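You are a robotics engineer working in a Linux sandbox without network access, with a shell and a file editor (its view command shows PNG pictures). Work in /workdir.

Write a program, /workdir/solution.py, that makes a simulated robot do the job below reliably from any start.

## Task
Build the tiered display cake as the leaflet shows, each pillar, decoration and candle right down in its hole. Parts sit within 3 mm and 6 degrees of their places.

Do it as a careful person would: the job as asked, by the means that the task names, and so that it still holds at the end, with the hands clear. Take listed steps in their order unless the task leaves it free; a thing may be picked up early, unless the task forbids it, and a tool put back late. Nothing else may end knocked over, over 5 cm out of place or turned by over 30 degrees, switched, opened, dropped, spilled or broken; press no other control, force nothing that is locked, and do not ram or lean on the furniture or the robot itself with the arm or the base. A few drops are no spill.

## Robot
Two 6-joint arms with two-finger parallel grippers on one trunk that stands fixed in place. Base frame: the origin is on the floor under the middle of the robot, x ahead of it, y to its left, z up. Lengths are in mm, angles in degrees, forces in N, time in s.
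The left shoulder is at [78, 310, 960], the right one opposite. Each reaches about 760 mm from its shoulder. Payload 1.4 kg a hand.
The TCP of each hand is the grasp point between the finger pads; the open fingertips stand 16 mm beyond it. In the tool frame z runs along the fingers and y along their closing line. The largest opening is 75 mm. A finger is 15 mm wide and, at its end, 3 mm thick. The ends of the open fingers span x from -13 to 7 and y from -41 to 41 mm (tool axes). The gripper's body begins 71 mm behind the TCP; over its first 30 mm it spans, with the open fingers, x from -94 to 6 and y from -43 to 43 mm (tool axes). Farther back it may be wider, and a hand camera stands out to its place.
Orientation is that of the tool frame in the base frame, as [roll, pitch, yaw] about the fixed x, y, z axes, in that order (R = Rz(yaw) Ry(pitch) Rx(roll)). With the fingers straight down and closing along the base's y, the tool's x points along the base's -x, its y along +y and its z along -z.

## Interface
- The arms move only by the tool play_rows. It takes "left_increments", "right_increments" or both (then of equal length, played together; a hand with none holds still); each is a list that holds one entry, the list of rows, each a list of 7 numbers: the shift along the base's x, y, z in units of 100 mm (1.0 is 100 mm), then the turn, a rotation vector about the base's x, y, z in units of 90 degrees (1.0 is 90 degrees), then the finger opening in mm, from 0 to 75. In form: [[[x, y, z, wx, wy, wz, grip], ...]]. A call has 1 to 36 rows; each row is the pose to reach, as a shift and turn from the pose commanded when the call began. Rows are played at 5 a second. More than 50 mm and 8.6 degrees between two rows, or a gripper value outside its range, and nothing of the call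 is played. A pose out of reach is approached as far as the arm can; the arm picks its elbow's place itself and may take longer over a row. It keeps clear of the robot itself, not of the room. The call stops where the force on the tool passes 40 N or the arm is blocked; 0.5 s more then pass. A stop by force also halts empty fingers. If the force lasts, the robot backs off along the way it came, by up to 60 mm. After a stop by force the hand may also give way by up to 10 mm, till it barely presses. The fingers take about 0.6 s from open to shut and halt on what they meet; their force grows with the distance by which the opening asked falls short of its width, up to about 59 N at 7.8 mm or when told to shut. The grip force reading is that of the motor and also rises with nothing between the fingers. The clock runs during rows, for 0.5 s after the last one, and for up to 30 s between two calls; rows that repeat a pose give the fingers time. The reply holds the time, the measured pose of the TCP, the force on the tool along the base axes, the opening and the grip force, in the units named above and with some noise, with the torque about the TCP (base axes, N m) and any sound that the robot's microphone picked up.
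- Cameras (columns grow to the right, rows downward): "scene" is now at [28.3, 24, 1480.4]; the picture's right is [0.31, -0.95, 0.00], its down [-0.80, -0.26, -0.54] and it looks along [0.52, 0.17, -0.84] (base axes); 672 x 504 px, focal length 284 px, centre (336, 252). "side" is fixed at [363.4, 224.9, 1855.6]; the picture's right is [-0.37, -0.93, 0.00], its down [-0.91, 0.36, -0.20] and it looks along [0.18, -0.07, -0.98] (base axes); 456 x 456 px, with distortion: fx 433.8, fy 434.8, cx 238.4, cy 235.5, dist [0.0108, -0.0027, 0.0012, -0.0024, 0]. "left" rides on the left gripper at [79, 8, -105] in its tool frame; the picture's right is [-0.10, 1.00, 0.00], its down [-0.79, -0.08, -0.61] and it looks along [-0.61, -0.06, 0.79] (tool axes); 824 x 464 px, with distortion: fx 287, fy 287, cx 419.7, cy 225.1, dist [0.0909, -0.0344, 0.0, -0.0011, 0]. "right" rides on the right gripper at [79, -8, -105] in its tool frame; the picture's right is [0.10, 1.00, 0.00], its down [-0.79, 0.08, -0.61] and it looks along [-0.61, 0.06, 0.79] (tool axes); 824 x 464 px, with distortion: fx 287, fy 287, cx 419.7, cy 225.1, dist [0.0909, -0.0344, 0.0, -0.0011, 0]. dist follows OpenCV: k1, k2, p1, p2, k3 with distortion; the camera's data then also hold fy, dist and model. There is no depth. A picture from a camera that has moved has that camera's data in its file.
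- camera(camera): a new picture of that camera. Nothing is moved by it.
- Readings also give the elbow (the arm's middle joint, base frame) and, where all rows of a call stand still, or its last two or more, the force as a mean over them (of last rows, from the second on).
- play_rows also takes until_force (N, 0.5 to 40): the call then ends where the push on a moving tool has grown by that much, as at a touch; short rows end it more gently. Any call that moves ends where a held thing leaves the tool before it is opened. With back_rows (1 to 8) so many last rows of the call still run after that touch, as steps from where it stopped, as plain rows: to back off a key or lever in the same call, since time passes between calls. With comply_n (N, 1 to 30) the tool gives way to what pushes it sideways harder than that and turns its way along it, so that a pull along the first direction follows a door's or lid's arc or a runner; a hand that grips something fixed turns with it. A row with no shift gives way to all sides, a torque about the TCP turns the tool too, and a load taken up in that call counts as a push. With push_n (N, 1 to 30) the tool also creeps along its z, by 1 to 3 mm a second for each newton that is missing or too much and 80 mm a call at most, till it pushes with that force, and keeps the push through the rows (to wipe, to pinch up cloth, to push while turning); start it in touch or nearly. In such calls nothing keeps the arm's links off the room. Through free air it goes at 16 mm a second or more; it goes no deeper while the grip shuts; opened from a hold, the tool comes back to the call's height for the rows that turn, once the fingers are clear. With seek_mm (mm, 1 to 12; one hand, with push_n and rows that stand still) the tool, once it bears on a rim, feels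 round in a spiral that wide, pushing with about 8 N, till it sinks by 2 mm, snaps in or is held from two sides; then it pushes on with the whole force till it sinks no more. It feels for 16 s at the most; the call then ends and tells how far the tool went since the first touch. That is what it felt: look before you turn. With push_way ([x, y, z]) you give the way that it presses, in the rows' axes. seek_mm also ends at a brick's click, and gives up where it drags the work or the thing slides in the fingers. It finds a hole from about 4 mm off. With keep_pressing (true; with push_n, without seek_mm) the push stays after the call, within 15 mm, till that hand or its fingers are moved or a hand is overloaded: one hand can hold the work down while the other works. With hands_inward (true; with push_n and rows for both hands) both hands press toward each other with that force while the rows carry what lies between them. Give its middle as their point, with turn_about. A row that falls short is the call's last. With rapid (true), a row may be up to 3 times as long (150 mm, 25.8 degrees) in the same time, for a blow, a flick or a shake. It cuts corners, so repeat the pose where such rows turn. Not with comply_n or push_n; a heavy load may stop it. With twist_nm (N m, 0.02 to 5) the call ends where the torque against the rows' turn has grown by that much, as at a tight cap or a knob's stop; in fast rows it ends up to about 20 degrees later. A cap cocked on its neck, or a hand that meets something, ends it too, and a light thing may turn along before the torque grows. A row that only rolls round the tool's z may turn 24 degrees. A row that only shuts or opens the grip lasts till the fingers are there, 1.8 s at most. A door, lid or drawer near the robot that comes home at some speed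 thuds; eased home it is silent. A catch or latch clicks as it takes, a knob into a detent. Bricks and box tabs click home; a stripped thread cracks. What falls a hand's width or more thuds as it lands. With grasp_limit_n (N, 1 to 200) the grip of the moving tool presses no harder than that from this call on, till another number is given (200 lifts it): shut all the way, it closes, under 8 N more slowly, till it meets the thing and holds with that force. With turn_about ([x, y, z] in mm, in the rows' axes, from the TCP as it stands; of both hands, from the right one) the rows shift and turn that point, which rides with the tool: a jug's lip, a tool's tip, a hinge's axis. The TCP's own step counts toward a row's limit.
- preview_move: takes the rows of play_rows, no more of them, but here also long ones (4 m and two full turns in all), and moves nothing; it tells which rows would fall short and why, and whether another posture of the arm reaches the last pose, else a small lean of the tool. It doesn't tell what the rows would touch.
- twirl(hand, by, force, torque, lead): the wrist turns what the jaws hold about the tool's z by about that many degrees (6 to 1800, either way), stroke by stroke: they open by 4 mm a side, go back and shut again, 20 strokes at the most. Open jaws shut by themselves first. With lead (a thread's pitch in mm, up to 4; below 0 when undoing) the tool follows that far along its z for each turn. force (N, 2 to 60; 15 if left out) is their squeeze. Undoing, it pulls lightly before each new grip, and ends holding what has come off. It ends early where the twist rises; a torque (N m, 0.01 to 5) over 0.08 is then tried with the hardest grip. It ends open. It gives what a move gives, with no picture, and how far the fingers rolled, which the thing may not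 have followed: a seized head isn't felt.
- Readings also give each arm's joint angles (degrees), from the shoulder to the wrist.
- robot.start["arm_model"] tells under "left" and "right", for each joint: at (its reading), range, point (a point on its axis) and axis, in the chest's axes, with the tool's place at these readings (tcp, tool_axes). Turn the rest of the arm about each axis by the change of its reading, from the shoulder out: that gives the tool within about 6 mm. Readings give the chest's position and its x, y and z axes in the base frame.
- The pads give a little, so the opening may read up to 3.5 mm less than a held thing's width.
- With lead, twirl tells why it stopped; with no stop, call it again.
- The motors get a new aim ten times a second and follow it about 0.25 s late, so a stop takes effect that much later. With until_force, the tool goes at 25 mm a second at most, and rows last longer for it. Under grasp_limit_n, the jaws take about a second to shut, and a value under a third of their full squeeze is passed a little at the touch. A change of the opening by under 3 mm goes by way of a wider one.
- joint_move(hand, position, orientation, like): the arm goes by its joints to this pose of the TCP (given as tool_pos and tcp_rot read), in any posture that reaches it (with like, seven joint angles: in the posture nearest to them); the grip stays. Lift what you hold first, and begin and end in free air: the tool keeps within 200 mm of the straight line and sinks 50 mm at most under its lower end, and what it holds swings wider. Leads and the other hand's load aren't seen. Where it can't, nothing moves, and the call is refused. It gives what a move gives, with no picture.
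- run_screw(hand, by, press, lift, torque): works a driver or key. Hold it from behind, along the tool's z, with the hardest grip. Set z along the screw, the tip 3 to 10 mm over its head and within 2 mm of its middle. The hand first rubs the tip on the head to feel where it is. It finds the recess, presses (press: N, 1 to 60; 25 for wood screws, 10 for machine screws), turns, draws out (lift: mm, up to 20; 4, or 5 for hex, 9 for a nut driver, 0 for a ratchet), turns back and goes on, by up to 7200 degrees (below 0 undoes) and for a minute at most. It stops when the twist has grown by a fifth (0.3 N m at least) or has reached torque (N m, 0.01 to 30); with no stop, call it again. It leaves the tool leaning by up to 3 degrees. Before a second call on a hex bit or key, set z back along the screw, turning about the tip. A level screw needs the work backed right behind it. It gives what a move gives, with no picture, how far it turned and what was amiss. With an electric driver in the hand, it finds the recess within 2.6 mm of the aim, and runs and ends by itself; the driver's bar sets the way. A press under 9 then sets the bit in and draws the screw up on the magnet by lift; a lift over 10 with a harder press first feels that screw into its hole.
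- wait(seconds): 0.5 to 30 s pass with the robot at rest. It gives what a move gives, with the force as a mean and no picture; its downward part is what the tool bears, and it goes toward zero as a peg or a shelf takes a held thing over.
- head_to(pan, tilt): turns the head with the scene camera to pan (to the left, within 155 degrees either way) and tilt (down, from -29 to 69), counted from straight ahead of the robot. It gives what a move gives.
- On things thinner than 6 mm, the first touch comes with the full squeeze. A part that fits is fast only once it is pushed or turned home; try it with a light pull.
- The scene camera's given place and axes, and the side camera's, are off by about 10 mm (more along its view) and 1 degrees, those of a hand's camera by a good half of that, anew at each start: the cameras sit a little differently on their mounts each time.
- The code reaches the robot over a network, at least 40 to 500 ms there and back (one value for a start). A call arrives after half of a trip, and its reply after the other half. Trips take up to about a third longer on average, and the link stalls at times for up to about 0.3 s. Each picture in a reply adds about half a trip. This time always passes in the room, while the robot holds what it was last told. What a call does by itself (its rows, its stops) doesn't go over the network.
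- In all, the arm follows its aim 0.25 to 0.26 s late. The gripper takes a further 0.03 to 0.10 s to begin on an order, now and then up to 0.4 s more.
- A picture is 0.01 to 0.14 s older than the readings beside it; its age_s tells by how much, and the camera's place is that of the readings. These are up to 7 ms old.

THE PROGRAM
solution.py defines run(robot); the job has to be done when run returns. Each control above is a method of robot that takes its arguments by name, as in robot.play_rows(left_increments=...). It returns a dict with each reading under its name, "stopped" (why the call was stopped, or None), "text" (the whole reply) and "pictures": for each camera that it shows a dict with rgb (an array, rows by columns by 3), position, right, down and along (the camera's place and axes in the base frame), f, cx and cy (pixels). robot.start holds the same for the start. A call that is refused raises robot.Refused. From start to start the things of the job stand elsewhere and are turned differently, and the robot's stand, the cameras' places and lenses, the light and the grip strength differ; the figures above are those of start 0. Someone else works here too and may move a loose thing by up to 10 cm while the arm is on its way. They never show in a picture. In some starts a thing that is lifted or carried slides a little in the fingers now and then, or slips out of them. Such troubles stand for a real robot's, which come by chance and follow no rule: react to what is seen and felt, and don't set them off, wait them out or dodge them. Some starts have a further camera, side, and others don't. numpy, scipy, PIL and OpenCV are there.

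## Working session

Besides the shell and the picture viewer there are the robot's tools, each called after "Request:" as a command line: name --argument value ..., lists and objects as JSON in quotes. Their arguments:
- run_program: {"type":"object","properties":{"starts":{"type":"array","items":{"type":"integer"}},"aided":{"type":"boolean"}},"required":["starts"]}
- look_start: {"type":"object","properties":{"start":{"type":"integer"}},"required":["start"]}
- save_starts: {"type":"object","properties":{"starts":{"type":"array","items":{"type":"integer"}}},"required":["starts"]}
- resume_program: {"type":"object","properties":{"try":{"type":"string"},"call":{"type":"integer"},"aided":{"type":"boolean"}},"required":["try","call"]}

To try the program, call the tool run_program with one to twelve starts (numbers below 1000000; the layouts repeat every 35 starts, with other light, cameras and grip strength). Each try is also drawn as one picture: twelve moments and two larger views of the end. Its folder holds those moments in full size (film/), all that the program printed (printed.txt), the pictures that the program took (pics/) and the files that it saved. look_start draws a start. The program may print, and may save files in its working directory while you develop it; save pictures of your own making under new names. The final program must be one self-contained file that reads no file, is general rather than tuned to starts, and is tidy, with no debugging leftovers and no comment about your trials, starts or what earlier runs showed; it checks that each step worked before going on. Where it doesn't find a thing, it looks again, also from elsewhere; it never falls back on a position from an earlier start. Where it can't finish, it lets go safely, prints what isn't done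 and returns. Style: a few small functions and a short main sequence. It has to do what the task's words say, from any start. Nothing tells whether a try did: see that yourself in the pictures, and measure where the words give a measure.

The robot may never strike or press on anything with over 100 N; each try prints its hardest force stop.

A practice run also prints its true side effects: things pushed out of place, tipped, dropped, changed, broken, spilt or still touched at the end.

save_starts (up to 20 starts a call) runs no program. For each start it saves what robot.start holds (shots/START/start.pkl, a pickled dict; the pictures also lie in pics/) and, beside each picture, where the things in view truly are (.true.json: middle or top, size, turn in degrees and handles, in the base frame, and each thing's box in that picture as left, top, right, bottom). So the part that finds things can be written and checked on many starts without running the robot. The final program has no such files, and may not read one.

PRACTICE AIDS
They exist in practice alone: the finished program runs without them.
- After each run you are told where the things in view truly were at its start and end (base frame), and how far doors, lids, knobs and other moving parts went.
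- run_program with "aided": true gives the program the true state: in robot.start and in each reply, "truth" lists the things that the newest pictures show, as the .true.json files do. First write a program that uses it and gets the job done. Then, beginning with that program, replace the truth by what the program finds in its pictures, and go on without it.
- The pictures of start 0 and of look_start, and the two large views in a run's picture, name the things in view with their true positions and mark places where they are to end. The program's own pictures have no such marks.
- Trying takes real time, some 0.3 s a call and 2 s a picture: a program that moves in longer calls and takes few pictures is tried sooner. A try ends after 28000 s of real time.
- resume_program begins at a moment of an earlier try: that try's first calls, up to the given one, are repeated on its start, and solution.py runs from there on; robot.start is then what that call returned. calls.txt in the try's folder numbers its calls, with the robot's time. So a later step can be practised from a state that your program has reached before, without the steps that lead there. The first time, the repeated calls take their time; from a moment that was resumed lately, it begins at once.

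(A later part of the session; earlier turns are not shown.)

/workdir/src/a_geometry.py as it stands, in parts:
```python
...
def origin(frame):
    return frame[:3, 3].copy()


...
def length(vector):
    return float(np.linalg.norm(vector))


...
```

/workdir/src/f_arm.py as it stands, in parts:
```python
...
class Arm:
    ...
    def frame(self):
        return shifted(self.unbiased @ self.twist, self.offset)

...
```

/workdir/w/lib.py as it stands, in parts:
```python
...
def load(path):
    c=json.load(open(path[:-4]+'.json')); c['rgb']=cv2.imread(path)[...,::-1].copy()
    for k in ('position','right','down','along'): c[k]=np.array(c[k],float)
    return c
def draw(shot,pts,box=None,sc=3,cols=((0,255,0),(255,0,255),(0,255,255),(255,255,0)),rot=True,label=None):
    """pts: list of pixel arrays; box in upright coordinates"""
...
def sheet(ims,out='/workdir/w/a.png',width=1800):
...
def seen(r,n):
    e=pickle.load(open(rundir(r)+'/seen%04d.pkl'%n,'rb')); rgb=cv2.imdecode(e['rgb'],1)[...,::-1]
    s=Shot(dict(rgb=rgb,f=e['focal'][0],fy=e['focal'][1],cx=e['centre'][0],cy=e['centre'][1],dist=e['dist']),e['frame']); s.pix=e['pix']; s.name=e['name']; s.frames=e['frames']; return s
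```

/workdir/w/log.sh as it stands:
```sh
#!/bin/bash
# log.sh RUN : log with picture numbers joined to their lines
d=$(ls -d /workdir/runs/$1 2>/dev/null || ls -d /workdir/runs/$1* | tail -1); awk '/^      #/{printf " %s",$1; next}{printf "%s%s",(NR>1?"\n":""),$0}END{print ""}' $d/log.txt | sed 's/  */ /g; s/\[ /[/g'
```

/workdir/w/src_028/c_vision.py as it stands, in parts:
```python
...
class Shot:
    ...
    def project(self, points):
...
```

View /workdir/runs/033_start60/film.png

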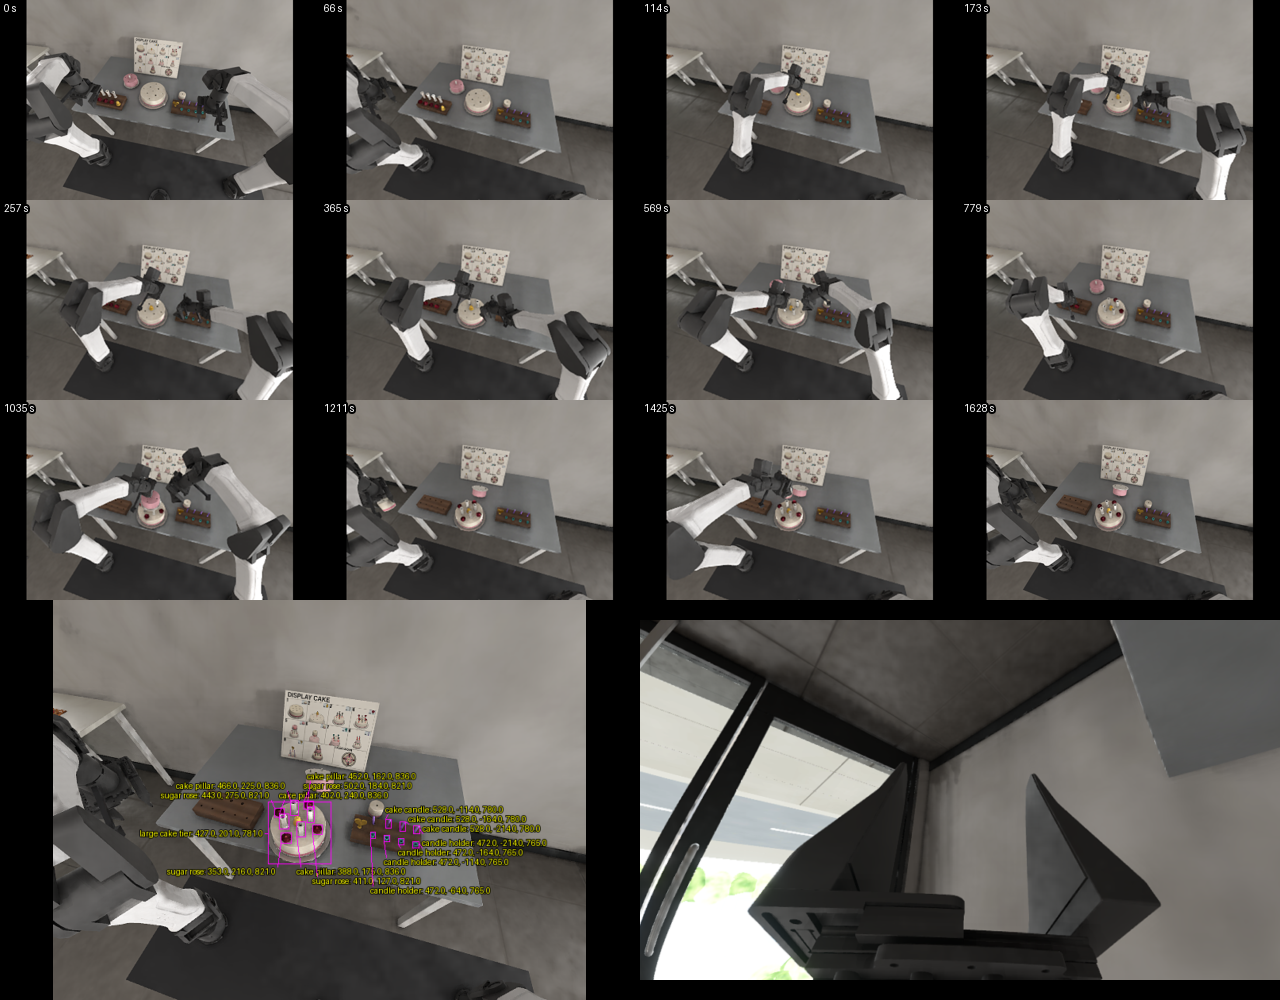

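```bash
cd /workdir; for d in runs/033*; do b=$(basename $d); w/log.sh $b | awk -v b=$b '/^PLAN/{p=$0} /travel/{s=$0; gsub(/[\[\]]/,"",s); n=split(s,a," "); if (a[10]<0 || a[11]<8 || a[12]<8) print b, substr(p,1,40), $0}'; done | cut -c1-170 | head -50; w/log.sh 033_start62 | awk '/CHECK rose/{n++} n>=4' | cut -c1-200 | grep -v "moved\|settle" | head -70
```

```text
033_start57 PLAN pink tier left [40.0 37.5 37.5 30.0  travel left [452.3 164.9 1003.8] rise 150 0 spare 3.4 [6.9 25.2] 23
033_start57 PLAN candle holder left [20.0 -30.0 0.0   travel left [496.7 179.1 1006.4] rise 60 0 spare 0.3 [15.1 6.0] 17
033_start57 PLAN candle holder right [60.0 22.5 82.5  travel right [469.5 123.9 1004.3] rise 30 0 spare 0.6 [18.3 6.0] 22
033_start57 PLAN candle holder left [45.0 -45.0 -90.  travel right [230.0 -530.0 1050.0] rise 0 0 spare 3.0 [6.5 30.0] 36
033_start57 PLAN candle holder left [50.0 -45.0 0.0   travel left [404.4 166.4 1005.4] rise 0 0 spare 1.4 [11.1 6.4] 21
033_start57 PLAN candle left [50.0 -45.0 -45.0 23.2   travel left [449.8 -135.9 911.7] rise 0 60 spare 2.0 [7.2 30.0] 19
033_start58 PLAN pink tier left [55.0 -15.0 -15.0 30  travel left [508.1 188.0 1001.6] rise 90 0 spare 5.5 [4.8 25.2] 20
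033_start58 PLAN small tier left [55.0 -52.5 -15.0 -  travel left [509.8 187.6 1034.3] rise 120 0 spare 2.7 [0.5 30.0] 20
033_start58 PLAN candle holder left [25.0 -45.0 0.0   travel left [555.1 187.8 1002.9] rise 60 0 spare 0.9 [16.3 6.4] 19
033_start58 PLAN candle holder right [60.0 30.0 75.0  travel left [230.0 530.0 1050.0] rise 0 0 spare 2.3 [6.3 30.0] 22
033_start58 PLAN candle holder right [60.0 30.0 75.0  travel right [511.4 141.5 1004.1] rise 30 0 spare 1.7 [17.7 6.6] 18
033_start58 PLAN candle holder left [60.0 -45.0 -75.  travel right [230.0 -530.0 1050.0] rise 0 0 spare 3.0 [5.0 30.0] 33
033_start58 PLAN candle holder left [45.0 -52.5 0.0   travel left [371.5 -178.6 897.5] rise 150 0 spare 9.5 [5.7 30.0] 28
033_start58 PLAN candle holder left [45.0 -52.5 0.0   travel left [457.3 191.9 1008.3] rise 30 60 spare 3.0 [13.7 6.2] 24
033_start58 PLAN candle left [40.0 -37.5 -52.5 15.2   travel left [428.4 -43.6 912.7] rise 0 60 spare 12.0 [6.0 30.0] 17
033_start58 PLAN candle left [55.0 -37.5 -52.5 15.3   travel left [422.7 -177.6 911.2] rise 150 0 spare 12.0 [7.1 30.0] 27
033_start60 PLAN pillar left [40.0 37.5 0.0 14.8 29.  travel left [490.9 214.7 952.3] rise 60 0 spare 6.6 [2.9 25.0] 17
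033_start60 PLAN pink tier left [45.0 -7.5 -7.5 30.0  travel left [449.7 183.2 1002.2] rise 90 0 spare 7.2 [7.3 25.2] 19
033_start60 PLAN small tier left [50.0 -67.5 -7.5 12  travel left [541.8 -7.2 885.7] rise 300 130 spare -3.2 [18.8 -5.3] 22
033_start60 PLAN small tier left [50.0 -67.5 0.0 9.5  travel left [546.0 -21.8 885.7] rise 90 0 spare 0.1 [30.0 4.7] 33
033_start60 PLAN small tier left [50.0 -67.5 0.0 9.5  travel left [603.9 -63.2 820.7] rise 0 0 spare 3.0 [3.2 22.6] 7
033_start60 PLAN small tier left [55.0 -75.0 -52.5 1  travel left [546.8 -24.2 885.2] rise 0 0 spare 3.0 [4.8 22.5] 8
033_start60 PLAN small tier left [55.0 -75.0 -52.5 1  travel left [427.6 193.8 1033.6] rise 30 0 spare 0.9 [6.9 30.0] 20
033_start60 PLAN small tier left [45.0 -52.5 0.0 6.8  travel left [424.5 190.3 1034.0] rise 60 0 spare 6.0 [4.9 30.0] 20
033_start60 PLAN small tier left [45.0 -52.5 0.0 6.8  travel left [599.6 -68.6 817.1] rise 300 130 spare -30.3 [26.5 -6.3] 28
033_start61 PLAN pink tier left [40.0 -15.0 -15.0 30  travel left [464.3 184.6 1002.2] rise 120 0 spare 5.5 [6.6 25.2] 18
033_start61 PLAN small tier left [50.0 -45.0 -15.0 1  travel left [462.5 185.1 1030.5] rise 120 0 spare 3.4 [2.4 30.0] 20
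033_start61 PLAN candle holder left [20.0 -30.0 0.0   travel left [514.0 185.0 1006.2] rise 60 0 spare 0.3 [16.4 6.0] 17
033_start61 PLAN candle holder right [60.0 37.5 90.0  travel right [470.7 137.8 1003.6] rise 60 0 spare 3.0 [17.3 6.1] 20
033_start61 PLAN candle holder right [60.0 37.5 90.0  travel right [471.2 139.8 998.2] rise 0 0 spare 3.0 [30.0 6.1] 36
033_start61 PLAN candle holder right [60.0 37.5 90.0  travel right [471.7 142.6 998.4] rise 0 0 spare 3.0 [30.0 6.1] 37
033_start61 PLAN candle holder right [60.0 37.5 90.0  travel right [422.7 -123.4 796.4] rise 0 0 spare 1.3 [30.0 -8.8] 24
033_start61 PLAN candle holder right [60.0 37.5 90.0  travel right [470.6 143.1 997.3] rise 0 0 spare 3.0 [23.7 5.7] 36
033_start61 PLAN candle holder left [60.0 -15.0 -52.  travel right [230.0 -530.0 1050.0] rise 0 0 spare 3.0 [7.1 30.0] 36
033_start61 PLAN candle holder left [45.0 -30.0 0.0   travel right [230.0 -530.0 1050.0] rise 0 0 spare 3.0 [29.3 3.9] 31
033_start61 PLAN candle holder left [45.0 -30.0 0.0   travel left [324.2 -137.5 897.5] rise 0 130 spare 0.2 [4.1 22.5] 25
033_start61 PLAN candle holder left [45.0 -30.0 0.0   travel left [422.8 122.4 1003.6] rise 30 0 spare 3.0 [17.6 6.1] 19
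033_start61 PLAN candle holder left [45.0 -30.0 0.0   travel right [430.4 -21.0 1015.0] rise 0 0 spare 3.0 [3.3 30.0] 36
033_start61 PLAN candle left [40.0 -15.0 -37.5 21.6   travel left [366.3 -49.5 912.7] rise 0 0 spare 3.0 [4.5 30.0] 13
033_start61 PLAN candle left [40.0 -37.5 -30.0 15.2   travel right [230.0 -530.0 1050.0] rise 0 0 spare 3.0 [30.0 3.3] 27
033_start61 PLAN candle left [50.0 22.5 -30.0 14.0 1  travel right [447.3 -129.5 1041.0] rise 0 0 spare 3.0 [0.6 30.0] 35
033_start61 PLAN heart left [50.0 -15.0 -15.0 14.1 1  travel right [230.0 -530.0 1050.0] rise 0 0 spare 3.0 [30.0 -14.1] 35
033_start61 PLAN heart right [60.0 15.0 15.0 15.2 21  travel right [427.6 -80.1 915.6] rise 0 0 spare 3.0 [-15.4 -2.6] 24
033_start61 PLAN heart right [60.0 15.0 15.0 15.2 21  travel right [528.3 -34.1 848.6] rise 0 0 spare 3.0 [-2.8 18.2] 8
033_start61 PLAN heart right [60.0 15.0 15.0 15.2 21  travel right [230.0 -530.0 1050.0] rise 0 0 spare 3.0 [6.7 30.0] 34
033_start61 PLAN heart right [60.0 15.0 15.0 15.2 21  travel right [485.4 105.6 1074.5] rise 0 0 spare 3.0 [30.0 5.4] 32
033_start61 PLAN heart right [60.0 15.0 15.0 15.2 21  travel right [230.0 -530.0 1050.0] rise 0 0 spare 3.0 [3.6 30.0] 35
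033_start62 PLAN pink tier left [55.0 7.5 7.5 30.0 3  travel left [461.0 146.2 997.0] rise 90 0 spare 5.1 [7.4 25.2] 23
033_start63 PLAN candle holder left [20.0 -45.0 0.0   travel left [503.4 168.0 1003.1] rise 60 0 spare 1.4 [14.9 6.4] 18
033_start63 PLAN candle holder right [55.0 30.0 90.0  travel right [459.0 122.9 1004.7] rise 30 0 spare 3.0 [17.8 6.0] 18
CHECK rose call 363 sim 972.50 real 1160 cpu 128
PLAN pink tier left [40.0 -7.5 -7.5 30.0 30.0] [651.8 412.8 813.4]
 travel right [230.0 -530.0 1050.0] rise 0 0 spare 12.0 [30.0 30.0] 37
 travel left [577.8 399.8 946.1] rise 30 0 spare 0.4 [16.5 30.0] 17
 sight left pink tier [-15.0 3.2 -6.2 0.7 -0.3 -2.2] share 0.98 233
PLAN pink tier left [40.0 -22.5 -22.5 30.0 30.0] [636.1 414.4 813.4]
 travel left [562.5 402.2 946.1] rise 0 0 spare 12.0 [30.0 30.0] 7
 sight left pink tier [-0.7 -0.5 0.1 0.0 0.1 -0.4] share 0.97 265
 travel left [630.6 415.7 880.1] rise 0 0 spare 4.9 [30.0 22.9] 7
 sight left pink tier [9.0 -33.4 15.5 -2.5 -1.2 -0.8] share 0.16 311 #121
TROUBLE the pink tier is not where it was
CHECK trouble call 372 sim 998.00 real 1185 cpu 132
 travel left [230.0 530.0 1050.0] rise 0 0 spare 12.0 [30.0 30.0] 21
 travel left [469.7 377.5 1017.7] rise 0 0 spare 12.0 [30.0 30.0] 15
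 sight left pink tier [59.2 77.6 -3.5 0.3 -0.5 -4.0] share 0.98 373
 travel left [230.0 530.0 1050.0] rise 0 0 spare 12.0 [30.0 30.0] 15
PLAN pink tier left [55.0 7.5 7.5 30.0 30.0] [693.0 490.5 813.4]
 travel left [619.7 469.5 944.6] rise 0 0 spare 12.0 [30.0 30.0] 20
 sight left pink tier [-0.7 1.7 6.4 0.2 0.7 0.0] share 0.96 202
 travel left [687.6 491.1 878.6] rise 0 0 spare 5.1 [30.0 23.1] 7
 sight left pink tier [-0.4 2.1 0.6 0.0 -0.1 0.2] share 0.94 227
 sight left pink tier [-0.8 1.8 -0.5 -0.0 -0.1 -0.1] share 0.72 276
 grasp miss [-1.7 -0.9 -3.8 -0.2 0.3 0.0]
 gripped pink tier 12.30 [0.0 0.2 0.0 0.0 -0.0 0.0] 41.10
 lifted 12.30 [-3.4 -1.6 -7.6 -0.2 1.0 0.1] [0.7 0.0 -4.6]
 in hand [0.1 0.1 0.8 -0.0 -0.3 -0.1] [(0.61, 257), (0.61, 257)]
 side view 17.40 48 0.28
 travel left [461.0 146.2 997.0] rise 90 0 spare 5.1 [7.4 25.2] 23
 travel right [467.8 -24.3 1056.4] rise 0 0 spare 12.0 [30.0 30.0] 27
 in hand [0.0 -0.0 -0.1 -0.0 0.1 -0.1] [(0.62, 258), (0.62, 258)]
 sight left large tier [0.0 0.0 0.0 0.0 0.0 0.0] share 0.00 0 #122
 sight right large tier [5.2 -0.5 -2.8 -0.4 -0.6 0.1] share 0.80 853
 held by helper [-0.8 -1.1 -5.6 -0.2 0.2 0.6] 0.82 296
 adjust l/large tier 0.00(0) l/pink tier 0.61(258) r/large tier 0.83(802) r/pink tier 0.87(277) #123 #124
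 tip [-2.5 1.3 33.6] tilt [0.1 0.5 0.1]
 adjust l/large tier 0.00(0) l/pink tier 0.65(258) r/large tier 0.89(547) r/pink tier 0.89(274) #125 #126
 tip [1.8 -1.5 18.0] tilt [-0.1 -0.2 -0.3]
 adjust l/large tier 0.00(0) l/pink tier 0.64(258) r/large tier 0.92(550) r/pink tier 0.87(276) #127 #128
 tip [1.0 -0.8 18.3] tilt [-0.1 -0.0 -0.3]
 adjust l/large tier 0.00(0) l/pink tier 0.68(258) r/large tier 0.91(403) r/pink tier 0.88(270) #129 #130
 tip [-1.1 0.5 3.2] tilt [1.0 1.6 -0.4]
 adjust l/large tier 0.00(0) l/pink tier 0.64(258) r/large tier 0.87(394) r/pink tier 0.89(271) #131 #132
 tip [-1.1 0.8 0.5] tilt [-0.0 0.1 0.0]
 adjust l/large tier 0.00(0) l/pink tier 0.83(233) r/large tier 0.87(380) r/pink tier 0.91(358) #133 #134
SEATED pink tier 0.88 591 [-0.3 0.3 -1.1 -0.9 0.3 0.4]
CHECK pink tier call 415 sim 1119.40 real 1325 cpu 145
PLAN small tier right [65.0 22.5 45.0 -12.3 25.1] [753.5 -61.2 785.0]
TROUBLE the hand has no room to put in a small tier
CHECK trouble call 415 sim 1119.40 real 1331 cpu 148
 travel left [230.0 530.0 1050.0] rise 0 0 spare 12.0 [30.0 30.0] 22
 travel right [230.0 -530.0 1050.0] rise 0 0 spare 12.0 [30.0 30.0] 28
PLAN small tier right [65.0 22.5 45.0 -12.3 25.1] [753.5 -61.2 785.0]
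TROUBLE the hand has no room to put in a small tier
CHECK trouble call 418 sim 1138.40 real 1349 cpu 150
PLAN small tier right [65.0 15.0 82.5 -12.3 25.1] [753.5 -61.2 785.0]
TROUBLE the hand has no room to put in a small tier
CHECK trouble call 418 sim 1138.40 real 1358 cpu 153
PLAN small tier right [65.0 22.5 37.5 -12.3 25.1] [753.5 -61.2 785.0]
TROUBLE the hand has no room to put in a small tier
CHECK trouble call 418 sim 1138.40 real 1368 cpu 156
PLAN small tier right [65.0 15.0 60.0 -12.3 25.1] [753.5 -61.2 785.0]
TROUBLE the hand has no room to put in a small tier
CHECK trouble call 418 sim 1138.40 real 1376 cpu 158
PLAN small tier right [65.0 15.0 52.5 -12.3 25.1] [753.5 -61.2 785.0]
TROUBLE the hand has no room to put in a small tier
CHECK trouble call 418 sim 1138.40 real 1382 cpu 161
PLAN small tier right [65.0 15.0 75.0 -12.3 25.1] [753.5 -61.2 785.0]
TROUBLE the hand has no room to put in a small tier
CHECK trouble call 418 sim 1138.40 real 1387 cpu 163
CHECK END call 418 sim 1138.40 real 1387 cpu 164
```

View /workdir/runs/033_start62/film.png

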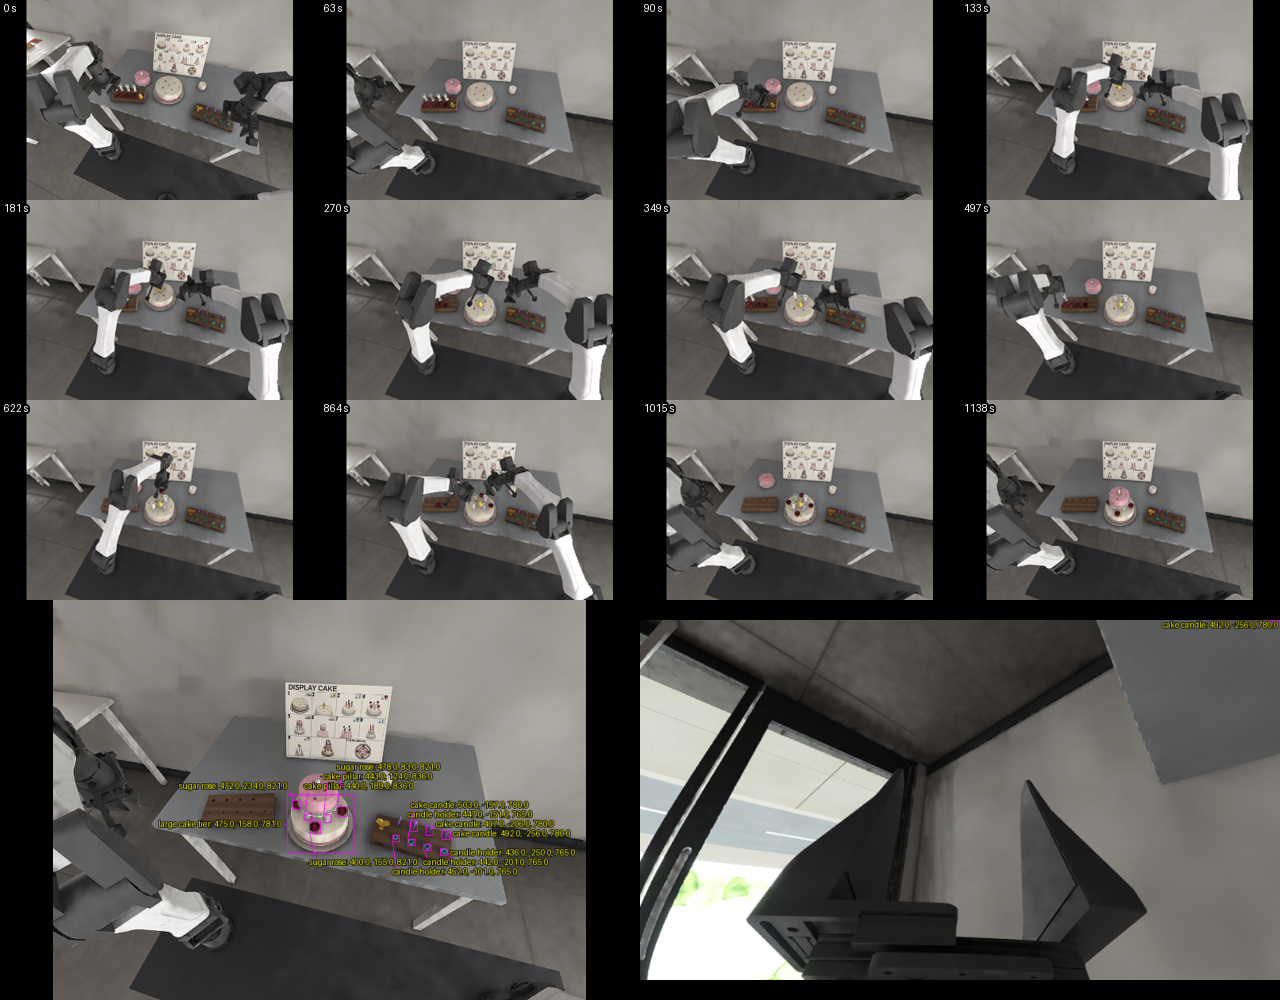

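```bash
cd /workdir; w/log.sh 033_start69 | awk '/CHECK rose/{n++} n>=4' | cut -c1-200 | grep -v "moved\|settle" | head -22; cd w; python3 - <<'E'
from lib import *
lay=pickle.load(open('lay.pkl','rb'))
for s in range(35):
    l=lay[s]; p=origin(l['small']); q=origin(l['pink'])
    print(s,'small',p[:2].round(),'R %.0f L %.0f'%(length((p-(60,-300,0))[:2]),length((p-(60,300,0))[:2])),'pink',q[:2].round(),'L %.0f'%length((q-(60,300,0))[:2]))
E
for d in /workdir/runs/033*; do b=$(basename $d); echo $b $(grep SURVEY $d/log.txt | cut -c1-200); grep "PLAN small" $d/log.txt | head -2; done
```

```text
CHECK rose call 365 sim 963.00 real 1174 cpu 138
PLAN pink tier left [40.0 -7.5 -7.5 30.0 30.0] [616.5 440.9 813.4]
 travel right [230.0 -530.0 1050.0] rise 0 0 spare 12.0 [30.0 30.0] 37
 travel left [543.8 425.2 946.1] rise 30 0 spare 0.5 [18.9 30.0] 17
 sight left pink tier [-1.0 2.5 -5.7 0.4 -0.3 -2.5] share 0.93 217
 travel left [610.1 444.6 880.1] rise 0 0 spare 5.0 [30.0 23.0] 7
 sight left pink tier [29.6 17.7 11.5 -0.4 -3.3 0.5] share 0.22 249 #123
TROUBLE the pink tier is not where it was
CHECK trouble call 372 sim 983.40 real 1190 cpu 141
 travel left [230.0 530.0 1050.0] rise 0 0 spare 8.6 [26.6 30.0] 21
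 travel left [440.9 379.6 1019.7] rise 0 0 spare 12.0 [30.0 30.0] 14
 sight left pink tier [66.1 4.5 -2.0 -0.0 -0.8 8.1] share 0.99 368
 travel left [230.0 530.0 1050.0] rise 0 0 spare 12.0 [30.0 30.0] 14
PLAN pink tier left [45.0 30.0 30.0 30.0 30.0] [678.1 447.1 813.4]
 travel left [604.7 428.8 945.6] rise 0 0 spare 12.0 [30.0 30.0] 20
 sight left pink tier [-1.8 4.7 5.9 0.4 0.6 0.3] share 0.96 252
 travel left [672.3 448.8 879.6] rise 0 0 spare 4.7 [30.0 22.7] 7
 sight left pink tier [-1.1 5.1 0.5 -0.1 0.1 0.0] share 0.97 233
 sight left pink tier [-0.4 -0.2 0.1 0.0 -0.0 0.4] share 0.86 277
 grasp miss [0.3 0.2 1.5 -0.0 -0.1 0.0]
 gripped pink tier 12.30 [-0.1 0.1 -0.1 -0.1 -0.0 -0.1] 38.30
 lifted 12.30 [-3.9 -1.8 -11.6 -0.2 1.2 -0.1] [-0.9 0.7 -4.5]
0 small [652. -44.] R 645 L 685 pink [686. 412.] L 636
1 small [669. -26.] R 668 L 691 pink [632. 411.] L 582
2 small [633. -20.] R 638 L 656 pink [654. 413.] L 604
3 small [702. -60.] R 686 L 736 pink [641. 437.] L 597
4 small [654.   4.] R 668 L 664 pink [662. 434.] L 617
5 small [640. -70.] R 623 L 688 pink [634. 428.] L 588
6 small [650. -44.] R 643 L 683 pink [594. 423.] L 548
7 small [659. -16.] R 663 L 678 pink [707. 398.] L 655
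8 small [637. -41.] R 632 L 671 pink [645. 476.] L 610
9 small [658. -74.] R 639 L 705 pink [598. 372.] L 543
10 small [598. -26.] R 603 L 629 pink [662. 408.] L 611
11 small [670.  39.] R 698 L 663 pink [594. 455.] L 556
12 small [638. -56.] R 628 L 679 pink [625. 449.] L 584
13 small [622. -83.] R 602 L 681 pink [631. 448.] L 590
14 small [674. -64.] R 658 L 714 pink [700. 397.] L 648
15 small [632. -22.] R 636 L 656 pink [607. 443.] L 566
16 small [705. -40.] R 695 L 729 pink [725. 423.] L 676
17 small [666. -41.] R 659 L 696 pink [613. 414.] L 564
18 small [653. -22.] R 655 L 675 pink [622. 428.] L 576
19 small [650. -34.] R 647 L 678 pink [607. 408.] L 557
20 small [668. -26.] R 667 L 690 pink [609. 408.] L 560
21 small [ 580. -120.] R 550 L 669 pink [618. 401.] L 567
22 small [653. -17.] R 657 L 672 pink [614. 454.] L 575
23 small [634. -91.] R 611 L 694 pink [717. 436.] L 671
24 small [683.  21.] R 701 L 683 pink [628. 404.] L 577
25 small [611. -58.] R 602 L 658 pink [671. 396.] L 618
26 small [630. -67.] R 616 L 678 pink [627. 396.] L 575
27 small [716. -50.] R 702 L 743 pink [632. 416.] L 584
28 small [622. -60.] R 611 L 667 pink [627. 390.] L 574
29 small [594. -88.] R 575 L 660 pink [656. 404.] L 605
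30 small [671. -27.] R 669 L 693 pink [628. 406.] L 578
31 small [687. -56.] R 672 L 721 pink [614. 427.] L 568
32 small [674. -95.] R 647 L 730 pink [695. 462.] L 655
33 small [704. -82.] R 680 L 749 pink [668. 399.] L 616
34 small [594. -13.] R 606 L 619 pink [617. 452.] L 578
033_start57 SURVEY [578.4 184.1 13.5] [615.7 454.2 -18.1] [645.4 -10.8 0.0] [434.4 473.6 -11.5] [ 470.3 -130.0 -4.1] 323.43
PLAN small tier left [ 50.0 -15.0 -30.0  19.7  25.0] [645.4 -10.8 785.0]
PLAN small tier right [50.0 45.0 37.5 22.8 25.0] [662.1 -31.4 785.0]
033_start58 SURVEY [625.7 209.9 2.1] [728.7 459.8 18.2] [658.3 -73.5 -0.0] [501.5 502.1 -9.2] [ 482.9 -122.2 -3.6] 383.72
PLAN small tier left [ 55.0 -45.0 -15.0  11.1  25.0] [658.3 -73.5 785.0]
PLAN small tier left [ 55.0 -52.5 -15.0  -0.5  25.0] [ 631.0 -104.6  785.0]
033_start60 SURVEY [558.1 176.7 -7.0] [666.0 403.6 1.1] [603.1 -50.4 -0.0] [445.3 508.5 -2.2] [ 496.7 -108.2 0.6] 315.14
PLAN small tier left [ 50.0 -67.5  -7.5  12.0  25.0] [603.1 -50.4 785.0]
PLAN small tier left [ 50.0 -67.5   0.0   9.5  25.0] [606.7 -66.0 785.0]
033_start61 SURVEY [633.2 170.1 0.5] [647.4 388.8 -6.0] [654.5 -69.8 0.0] [469.8 500.0 11.3] [ 485.6 -117.3 -13.0] 340.21
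PLAN small tier right [55.0 52.5 45.0 11.1 25.0] [654.5 -69.8 785.0]
PLAN small tier left [ 50.0 -45.0 -15.0  12.8  25.0] [633.9 -75.2 785.0]
033_start62 SURVEY [611.4 175.8 3.5] [651.8 412.8 4.7] [753.5 -61.2 0.0] [467.6 443.0 16.1] [ 506.8 -172.5 -4.7] 344.41
PLAN small tier right [ 65.0  22.5  45.0 -12.3  25.1] [753.5 -61.2 785.0]
PLAN small tier right [ 65.0  22.5  45.0 -12.3  25.1] [753.5 -61.2 785.0]
033_start63 SURVEY [578.3 138.8 -4.7] [651.2 370.1 1.0] [632.1 -74.1 0.0] [503.8 462.2 -0.7] [ 457.5 -160.5 -6.0] 337.33
PLAN small tier right [50.0 52.5 52.5 23.2 25.0] [632.1 -74.1 785.0]
PLAN small tier left [ 50.0 -37.5 -15.0  23.2  25.0] [610.1 -75.4 785.0]
033_start64 SURVEY [561.1 172.8 1.9] [637.7 407.7 -23.3] [585.2 -82.0 0.0] [425.8 453.1 -2.8] [ 442.8 -129.3 -20.6] 311.11
PLAN small tier left [ 45.0 -45.0 -22.5  13.9  25.0] [585.2 -82.0 785.0]
PLAN small tier right [50.0 52.5 45.0 23.2 25.0] [603.6 -91.7 785.0]
033_start65 SURVEY [604.7 146.6 -3.5] [623.4 385.9 -6.9] [665.7 -40.8 0.0] [461.5 459.0 6.5] [ 483.1 -128.6 3.8] 322.65
PLAN small tier right [50.0 45.0 52.5 15.4 25.0] [665.7 -40.8 785.0]
033_start66 SURVEY [587.5 169.1 -2.9] [607.3 433.2 -6.4] [684.9 -54.1 0.0] [447.5 450.5 2.4] [ 493.6 -171.1 1.8] 316.51
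PLAN small tier right [50.0 37.5 52.5 14.4 25.0] [684.9 -54.1 785.0]
PLAN small tier right [50.0 30.0 52.5 13.7 25.0] [693.7 -70.1 785.0]
033_start67 SURVEY [587.1 160.6 7.0] [663.3 441.2 -13.6] [657.0 -97.8 0.0] [500.7 490.6 -1.8] [ 464.2 -146.2 12.8] 350.14
PLAN small tier right [55.0 52.5 45.0 11.1 25.0] [657.0 -97.8 785.0]
PLAN small tier right [55.0 45.0 45.0 11.1 25.0] [670.6 -91.7 785.0]
033_start68 SURVEY [565.4 153.0 5.0] [653.2 398.1 0.4] [701.7 -84.5 -0.0] [517.4 444.8 -0.6] [ 495.8 -163.7 1.7] 361.43
PLAN small tier right [55.0 37.5 45.0 11.1 25.0] [701.7 -84.5 785.0]
033_start69 SURVEY [611.9 160.1 -6.9] [616.5 440.9 -12.8] [607.4 -17.9 0.0] [427.1 455.0 5.1] [ 456.9 -119.0 -4.8] 328.85
PLAN small tier right [50.0 60.0 60.0 16.2 25.0] [607.4 -17.9 785.0]
PLAN small tier right [50.0 67.5 60.0 21.5 25.0] [595.0 -21.6 785.0]
```

```bash
cd /workdir; w/log.sh 033_start61 | awk '/CHECK candle holder/{n++} n>=1' | cut -c1-170 | grep -v "moved" | head -150
```

```text
CHECK candle holder call 465 sim 1275.80 real 1628 cpu 206
PLAN candle holder right [60.0 37.5 90.0 10.1 9.1] [436.7 -121.8 766.0]
 travel left [230.0 530.0 1050.0] rise 0 0 spare 1.5 [11.0 30.0] 21
 travel right [365.8 -155.1 895.7] rise 0 0 spare 12.0 [30.0 30.0] 14
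 repeat 0.86 0.55
 repeat 0.86 0.46
 sight right low rack [2.3 0.0 -1.1 -0.7 0.2 0.1] share 0.86 530
 travel right [431.9 -123.7 819.7] rise 0 0 spare 9.8 [30.0 27.8] 8
 sight right low rack [-1.2 2.2 -0.8 0.3 -0.2 0.5] share 0.86 735
 adjust r/low rack 0.84(675) r/candle holder 0.97(60) #156
 sight right low rack [-0.4 -0.0 -0.4 -0.0 0.0 -0.2] share 0.82 633
 adjust r/low rack 0.81(574) r/candle holder 0.75(60) #157
 settle [-1.9 -0.5 -1.5 -0.2 0.3 0.2]
 settle [0.6 -0.1 0.3 0.2 -0.1 -0.1]
 grasp miss [0.6 -0.1 0.3 0.2 -0.1 -0.1]
 gripped candle holder 16.60 [0.2 -0.2 0.0 0.0 0.0 -0.1] 15.40
 lifted 16.60 [1.5 0.5 1.9 0.1 -0.2 0.1] [-1.0 0.1 -2.5]
 in hand [0.1 0.3 0.5 0.6 -0.9 -0.0] [(0.95, 80), (0.99, 80)]
 side view 21.00 181 0.54
 travel right [470.7 137.8 1003.6] rise 60 0 spare 3.0 [17.3 6.1] 20
 travel left [349.1 221.4 1011.7] rise 0 0 spare 5.3 [30.0 30.0] 24
 in hand [-0.2 0.1 -0.0 0.7 0.2 -0.0] [(0.98, 81), (0.97, 79)]
 sight right large tier [-2.7 1.4 4.2 0.5 -0.0 3.0] share 0.81 356
 sight left large tier [4.3 -2.0 3.8 1.1 0.2 -1.8] share 0.74 388
 adjust r/large tier 0.00(0) r/pink tier 0.80(358) r/candle holder 0.97(79) l/large tier 1.00(1) l/pink tier 0.75(387) l/candle holder 0.78(76) #158 #159
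 tip [2.1 1.0 32.9] tilt [0.4 0.7 -3.3]
 settle [0.2 -0.1 1.3 -0.0 0.1 -0.0]
 adjust r/large tier 0.00(0) r/pink tier 0.76(369) r/candle holder 0.96(81) l/large tier 0.00(2) l/pink tier 0.76(387) l/candle holder 0.77(64) #160 #161
 tip [-0.5 -0.4 22.2] tilt [-0.1 -0.2 -0.0]
 adjust r/large tier 0.00(2) r/pink tier 0.75(370) r/candle holder 0.94(63) l/large tier 0.00(2) l/pink tier 0.76(380) l/candle holder 0.86(42) #162 #163
 tip [-0.6 0.3 11.9] tilt [-0.7 0.7 0.2]
 settle [-1.5 0.3 3.9 0.4 0.1 0.2]
 adjust r/large tier 0.17(29) r/pink tier 0.72(394) r/candle holder 0.96(48) l/large tier 0.33(3) l/pink tier 0.75(381) l/candle holder 0.81(32) #164 #165
 tip [-0.7 -0.4 4.9] tilt [0.8 0.1 0.3]
 settle [1.6 -0.1 -0.6 0.1 -0.2 -0.2]
 settle [1.3 -0.1 0.5 -0.1 -0.3 -0.1]
 settle [0.6 -0.6 0.2 -0.2 -0.1 -0.1]
 adjust r/large tier 0.00(0) r/pink tier 0.72(368) r/candle holder 0.70(81) l/large tier 0.00(3) l/pink tier 0.74(390) l/candle holder 0.10(61) #166 #167
POOR
 in hand [-0.0 -0.1 1.8 -0.6 0.0 -0.0] [(0.69, 83), (0.51, 108)]
 sight right large tier [-0.0 -0.2 -0.0 -0.0 0.0 1.0] share 0.71 370
 sight left large tier [-0.2 0.1 -0.0 0.0 0.0 -0.8] share 0.73 395
 adjust r/large tier 0.00(0) r/pink tier 0.70(372) r/candle holder 0.83(87) l/large tier 0.00(3) l/pink tier 0.72(392) l/candle holder 0.20(69) #168 #169
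POOR
 tip [-1.3 -1.9 23.2] tilt [-1.9 0.2 -1.2]
 settle [0.2 0.3 -3.5 -0.2 -0.0 -0.2]
 settle [-1.1 -0.6 -1.8 -0.1 0.5 0.2]
 settle [0.9 -0.5 -3.1 -0.4 0.2 -0.2]
 adjust r/large tier 0.00(0) r/pink tier 0.78(373) r/candle holder 0.69(108) l/large tier 0.00(3) l/pink tier 0.72(391) l/candle holder 0.25(63) #170 #171
POOR
 in hand [0.0 -0.1 -0.3 -0.7 0.0 -0.0] [(0.7, 108), (0.79, 89)]
 sight right large tier [-0.0 0.2 0.1 0.1 0.0 -0.5] share 0.78 372
 sight left large tier [-0.1 0.2 -0.0 0.0 0.1 -0.7] share 0.72 395
 adjust r/large tier 0.00(0) r/pink tier 0.80(371) r/candle holder 0.72(99) l/large tier 0.00(3) l/pink tier 0.72(391) l/candle holder 0.28(65) #172 #173
POOR
 tip [1.7 -3.1 17.8] tilt [-2.7 0.0 0.4]
 settle [0.4 0.5 2.9 0.2 -0.2 0.1]
 settle [-0.3 0.3 -0.5 0.1 0.1 -0.0]
 adjust r/large tier 0.00(0) r/pink tier 0.77(367) r/candle holder 0.75(91) l/large tier 0.00(3) l/pink tier 0.71(392) l/candle holder 0.15(60) #174 #175
POOR
 in hand [0.0 -0.1 0.0 -0.6 0.1 -0.0] [(0.77, 91), (0.84, 89)]
 sight right large tier [-0.1 -0.3 -0.0 -0.0 0.0 1.1] share 0.77 367
 sight left large tier [-0.1 0.2 -0.0 0.0 0.0 -0.7] share 0.72 394
 adjust r/large tier 0.00(0) r/pink tier 0.77(366) r/candle holder 0.76(91) l/large tier 0.00(3) l/pink tier 0.73(390) l/candle holder 0.15(60) #176 #177
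POOR
 tip [-1.2 0.1 22.0] tilt [-1.6 0.5 -1.4]
 settle [-0.0 -0.5 -0.1 0.0 -0.1 -0.1]
 adjust r/large tier 0.00(0) r/pink tier 0.74(400) r/candle holder 0.80(90) l/large tier 0.00(3) l/pink tier 0.72(391) l/candle holder 0.15(60) #178 #179
POOR
 in hand [0.0 -0.1 0.0 -0.5 0.0 -0.0] [(0.81, 90), (0.8, 89)]
 sight right large tier [0.1 0.2 -0.0 0.0 -0.0 -0.9] share 0.75 397
 sight left large tier [0.1 -0.2 -0.0 -0.0 -0.0 -0.2] share 0.75 393
 adjust r/large tier 0.00(0) r/pink tier 0.75(397) r/candle holder 0.78(90) l/large tier 0.00(3) l/pink tier 0.75(390) l/candle holder 0.18(60) #180 #181
POOR
 tip [1.7 -1.4 21.1] tilt [-1.7 0.0 1.0]
 settle [-0.1 -0.1 0.6 -0.0 0.0 -0.1]
 adjust r/large tier 0.00(0) r/pink tier 0.75(381) r/candle holder 0.79(89) l/large tier 0.00(3) l/pink tier 0.74(389) l/candle holder 0.18(65) #182 #183
POOR
 in hand [-0.0 0.0 0.0 0.1 0.1 0.0] [(0.74, 89), (0.76, 89)]
 sight right large tier [0.0 0.1 0.0 0.0 0.0 -0.1] share 0.76 412
 sight left large tier [0.0 -0.1 -0.0 0.0 0.0 -0.4] share 0.74 393
 adjust r/large tier 0.00(0) r/pink tier 0.75(379) r/candle holder 0.78(89) l/large tier 0.00(3) l/pink tier 0.74(389) l/candle holder 0.18(66) #184 #185
POOR
 tip [0.0 0.4 22.2] tilt [0.5 0.3 0.1]
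 adjust r/large tier 0.00(0) r/pink tier 0.70(430) r/candle holder 0.71(80) l/large tier 0.00(3) l/pink tier 0.74(384) l/candle holder 0.23(57) #186 #187
POOR
 in hand [-0.0 -0.0 -0.1 -0.4 0.0 -0.0] [(0.71, 80), (0.71, 79)]
 sight right large tier [-0.0 0.0 -0.0 -0.2 0.0 -0.4] share 0.73 435
 sight left large tier [-0.3 -0.5 0.0 0.0 0.0 0.2] share 0.74 387
 adjust r/large tier 0.00(0) r/pink tier 0.70(435) r/candle holder 0.70(80) l/large tier 0.00(3) l/pink tier 0.74(382) l/candle holder 0.24(58) #188 #189
POOR
 tip [0.1 0.0 15.3] tilt [-0.4 0.8 0.5]
 settle [0.3 -0.1 1.0 0.1 -0.1 -0.0]
 adjust r/large tier 0.00(0) r/pink tier 0.73(368) r/candle holder 0.73(90) l/large tier 0.00(3) l/pink tier 0.74(388) l/candle holder 0.14(63) #190 #191
POOR
 in hand [-0.0 0.0 0.0 0.1 0.1 0.0] [(0.71, 90), (0.7, 90)]
 sight right large tier [-0.0 -0.1 -0.0 -0.0 -0.0 -0.6] share 0.73 372
 sight left large tier [0.1 -0.0 -0.0 0.0 -0.0 0.5] share 0.73 390
 adjust r/large tier 0.00(0) r/pink tier 0.72(376) r/candle holder 0.70(90) l/large tier 0.00(2) l/pink tier 0.74(387) l/candle holder 0.12(60) #192 #193
POOR
 tip [0.1 1.0 21.7] tilt [0.4 0.1 0.7]
 adjust r/large tier 0.00(0) r/pink tier 0.71(435) r/candle holder 0.68(80) l/large tier 0.00(2) l/pink tier 0.74(381) l/candle holder 0.18(51) #194 #195
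POOR
 in hand [-0.0 -0.0 -0.2 -0.4 0.0 -0.0] [(0.7, 80), (0.72, 79)]
 sight right large tier [0.0 -0.1 -0.0 -0.0 -0.0 0.4] share 0.71 430
 sight left large tier [-0.0 0.1 -0.0 0.0 0.0 0.1] share 0.74 385
 adjust r/large tier 0.00(0) r/pink tier 0.71(438) r/candle holder 0.68(79) l/large tier 0.00(3) l/pink tier 0.74(383) l/candle holder 0.18(51) #196 #197
POOR
 tip [0.7 1.3 15.4] tilt [-0.3 0.4 0.3]
TROUBLE the candle holder did not go into its place
CHECK trouble call 525 sim 1496.50 real 2017 cpu 275
 travel left [230.0 530.0 1050.0] rise 0 0 spare 8.0 [30.0 30.0] 23
 travel right [230.0 -530.0 1050.0] rise 0 0 spare 3.0 [11.9 30.0] 36
 side view 21.00 172 0.37
 travel right [471.2 139.8 998.2] rise 0 0 spare 3.0 [30.0 6.1] 36
 travel left [311.6 107.2 1011.8] rise 0 0 spare 12.0 [30.0 30.0] 22
 in hand [-0.2 -0.1 0.1 -0.3 -0.0 -0.0] [(0.31, 88), (0.32, 88)]
 sight right large tier [-1.2 1.2 0.5 -0.1 -0.0 1.6] share 0.78 335
 sight left large tier [-3.9 -5.6 0.0 -0.7 -0.3 -0.1] share 0.73 359
 adjust r/large tier 0.00(0) r/pink tier 0.78(335) r/candle holder 0.30(88) l/large tier 0.00(0) l/pink tier 0.73(359) l/candle holder 0.11(66) #198 #199
POOR
 in hand [-0.1 -0.0 0.0 -0.2 -0.0 -0.0] [(0.3, 88), (0.35, 89)]
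 sight right large tier [-0.0 -0.0 -0.0 0.0 -0.0 0.1] share 0.78 335
 sight left large tier [0.0 0.0 0.0 0.0 -0.0 0.3] share 0.72 359
 adjust r/large tier 0.00(0) r/pink tier 0.78(335) r/candle holder 0.31(88) l/large tier 0.00(0) l/pink tier 0.73(359) l/candle holder 0.09(65) #200 #201
POOR
TROUBLE the candle holder is not to be seen in the hand
CHECK trouble call 534 sim 1528.40 real 2053 cpu 283
 travel left [230.0 530.0 1050.0] rise 0 0 spare 12.0 [30.0 30.0] 22
 travel right [230.0 -530.0 1050.0] rise 0 0 spare 12.0 [30.0 30.0] 36
 side view 21.00 236 0.37
 travel right [433.3 -121.4 821.1] rise 30 0 spare 2.3 [30.0 24.9] 24
 travel left [365.9 16.2 834.7] rise 210 0 spare 7.0 [30.0 30.0] 33
 in hand [-0.1 -0.1 0.3 -0.1 0.4 -0.0] [(0.47, 88), (0.48, 89)]
 repeat 0.83 0.60
 repeat 0.83 0.45
 sight right low rack [-1.0 2.7 -2.8 0.1 0.1 0.2] share 0.83 649
 repeat 0.89 0.47
 repeat 0.89 0.51
 sight left low rack [6.3 -2.2 -2.1 0.2 -0.2 2.9] share 0.89 730
 adjust r/low rack 0.82(649) r/candle holder 0.47(88) l/low rack 0.89(739) l/candle holder 0.06(67) #202 #203
POOR
 in hand [-0.0 0.0 -0.0 0.0 0.0 -0.0] [(0.47, 88), (0.49, 88)]
 repeat 0.83 0.59
 repeat 0.83 0.44
 sight right low rack [-0.0 0.0 0.0 0.0 -0.0 -0.0] share 0.83 649
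 repeat 0.89 0.48
 repeat 0.89 0.51
 sight left low rack [0.0 -0.0 -0.0 -0.0 -0.0 0.0] share 0.89 739
 adjust r/low rack 0.82(649) r/candle holder 0.45(88) l/low rack 0.89(739) l/candle holder 0.07(67) #204 #205
```

```bash
cd /workdir/w; cat show.py | head -30; python3 show.py 033_start61 4 160n 161n 162n 163n 164n 165n 166n 167n 168n 169n 170n 171n 2>&1 | tail -3
```

```text
"""show.py run scale n1 n2 ... ; n suffixed with f = full frame, p = no overlay"""
from lib import *
r,sc=sys.argv[1],float(sys.argv[2]); ims=[]
for a in sys.argv[3:]:
    n=int(a.rstrip('fpw')); s=seen(r,n); full='f' in a or not len(s.pix); box=[0,0,*s.size] if full else None
    if not full:
        p=s.size-1-s.pix; m=45 if 'w' in a else 15; box=[*np.maximum(p.min(0)-m,0).astype(int),*np.minimum(p.max(0)+m,s.size).astype(int)]
    k=0.6 if full else min(sc,620/(box[2]-box[0]),520/(box[3]-box[1]))
    ims.append(draw(s,[] if 'p' in a else [s.pix[::2]],box,k,label=f'{n} {s.name}'))
sheet(ims,width=1500)
  File "/workdir/w/show.py", line 5, in <module>
    n=int(a.rstrip('fpw')); s=seen(r,n); full='f' in a or not len(s.pix); box=[0,0,*s.size] if full else None
ValueError: invalid literal for int() with base 10: '160n'
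```

```bash
cd /workdir/w; cat > zoom.py <<'E'
"""zoom.py run halfsize_mm n... : crop round the part frame"""
from lib import *
r,h=sys.argv[1],float(sys.argv[2]); ims=[]
for a in sys.argv[3:]:
    n=int(a.rstrip('p')); s=seen(r,n); at=origin(s.frames[0]); c=s.size-1-s.project(at)[0]; m=h*s.focal[0]/((at-s.eye)@s.frame[:3,2])
    box=[*np.maximum(c-m,0).astype(int),*np.minimum(c+m,s.size).astype(int)]
    ims.append(draw(s,[] if 'p' in a else [s.pix[::2]],box,370/(2*m),label=f'{n} {s.name}'))
sheet(ims,width=1500)
E
python3 zoom.py 033_start61 32 160 161 162 163 164 165 166 167 166p 167p 198 199p
```

```text
(no output)
```

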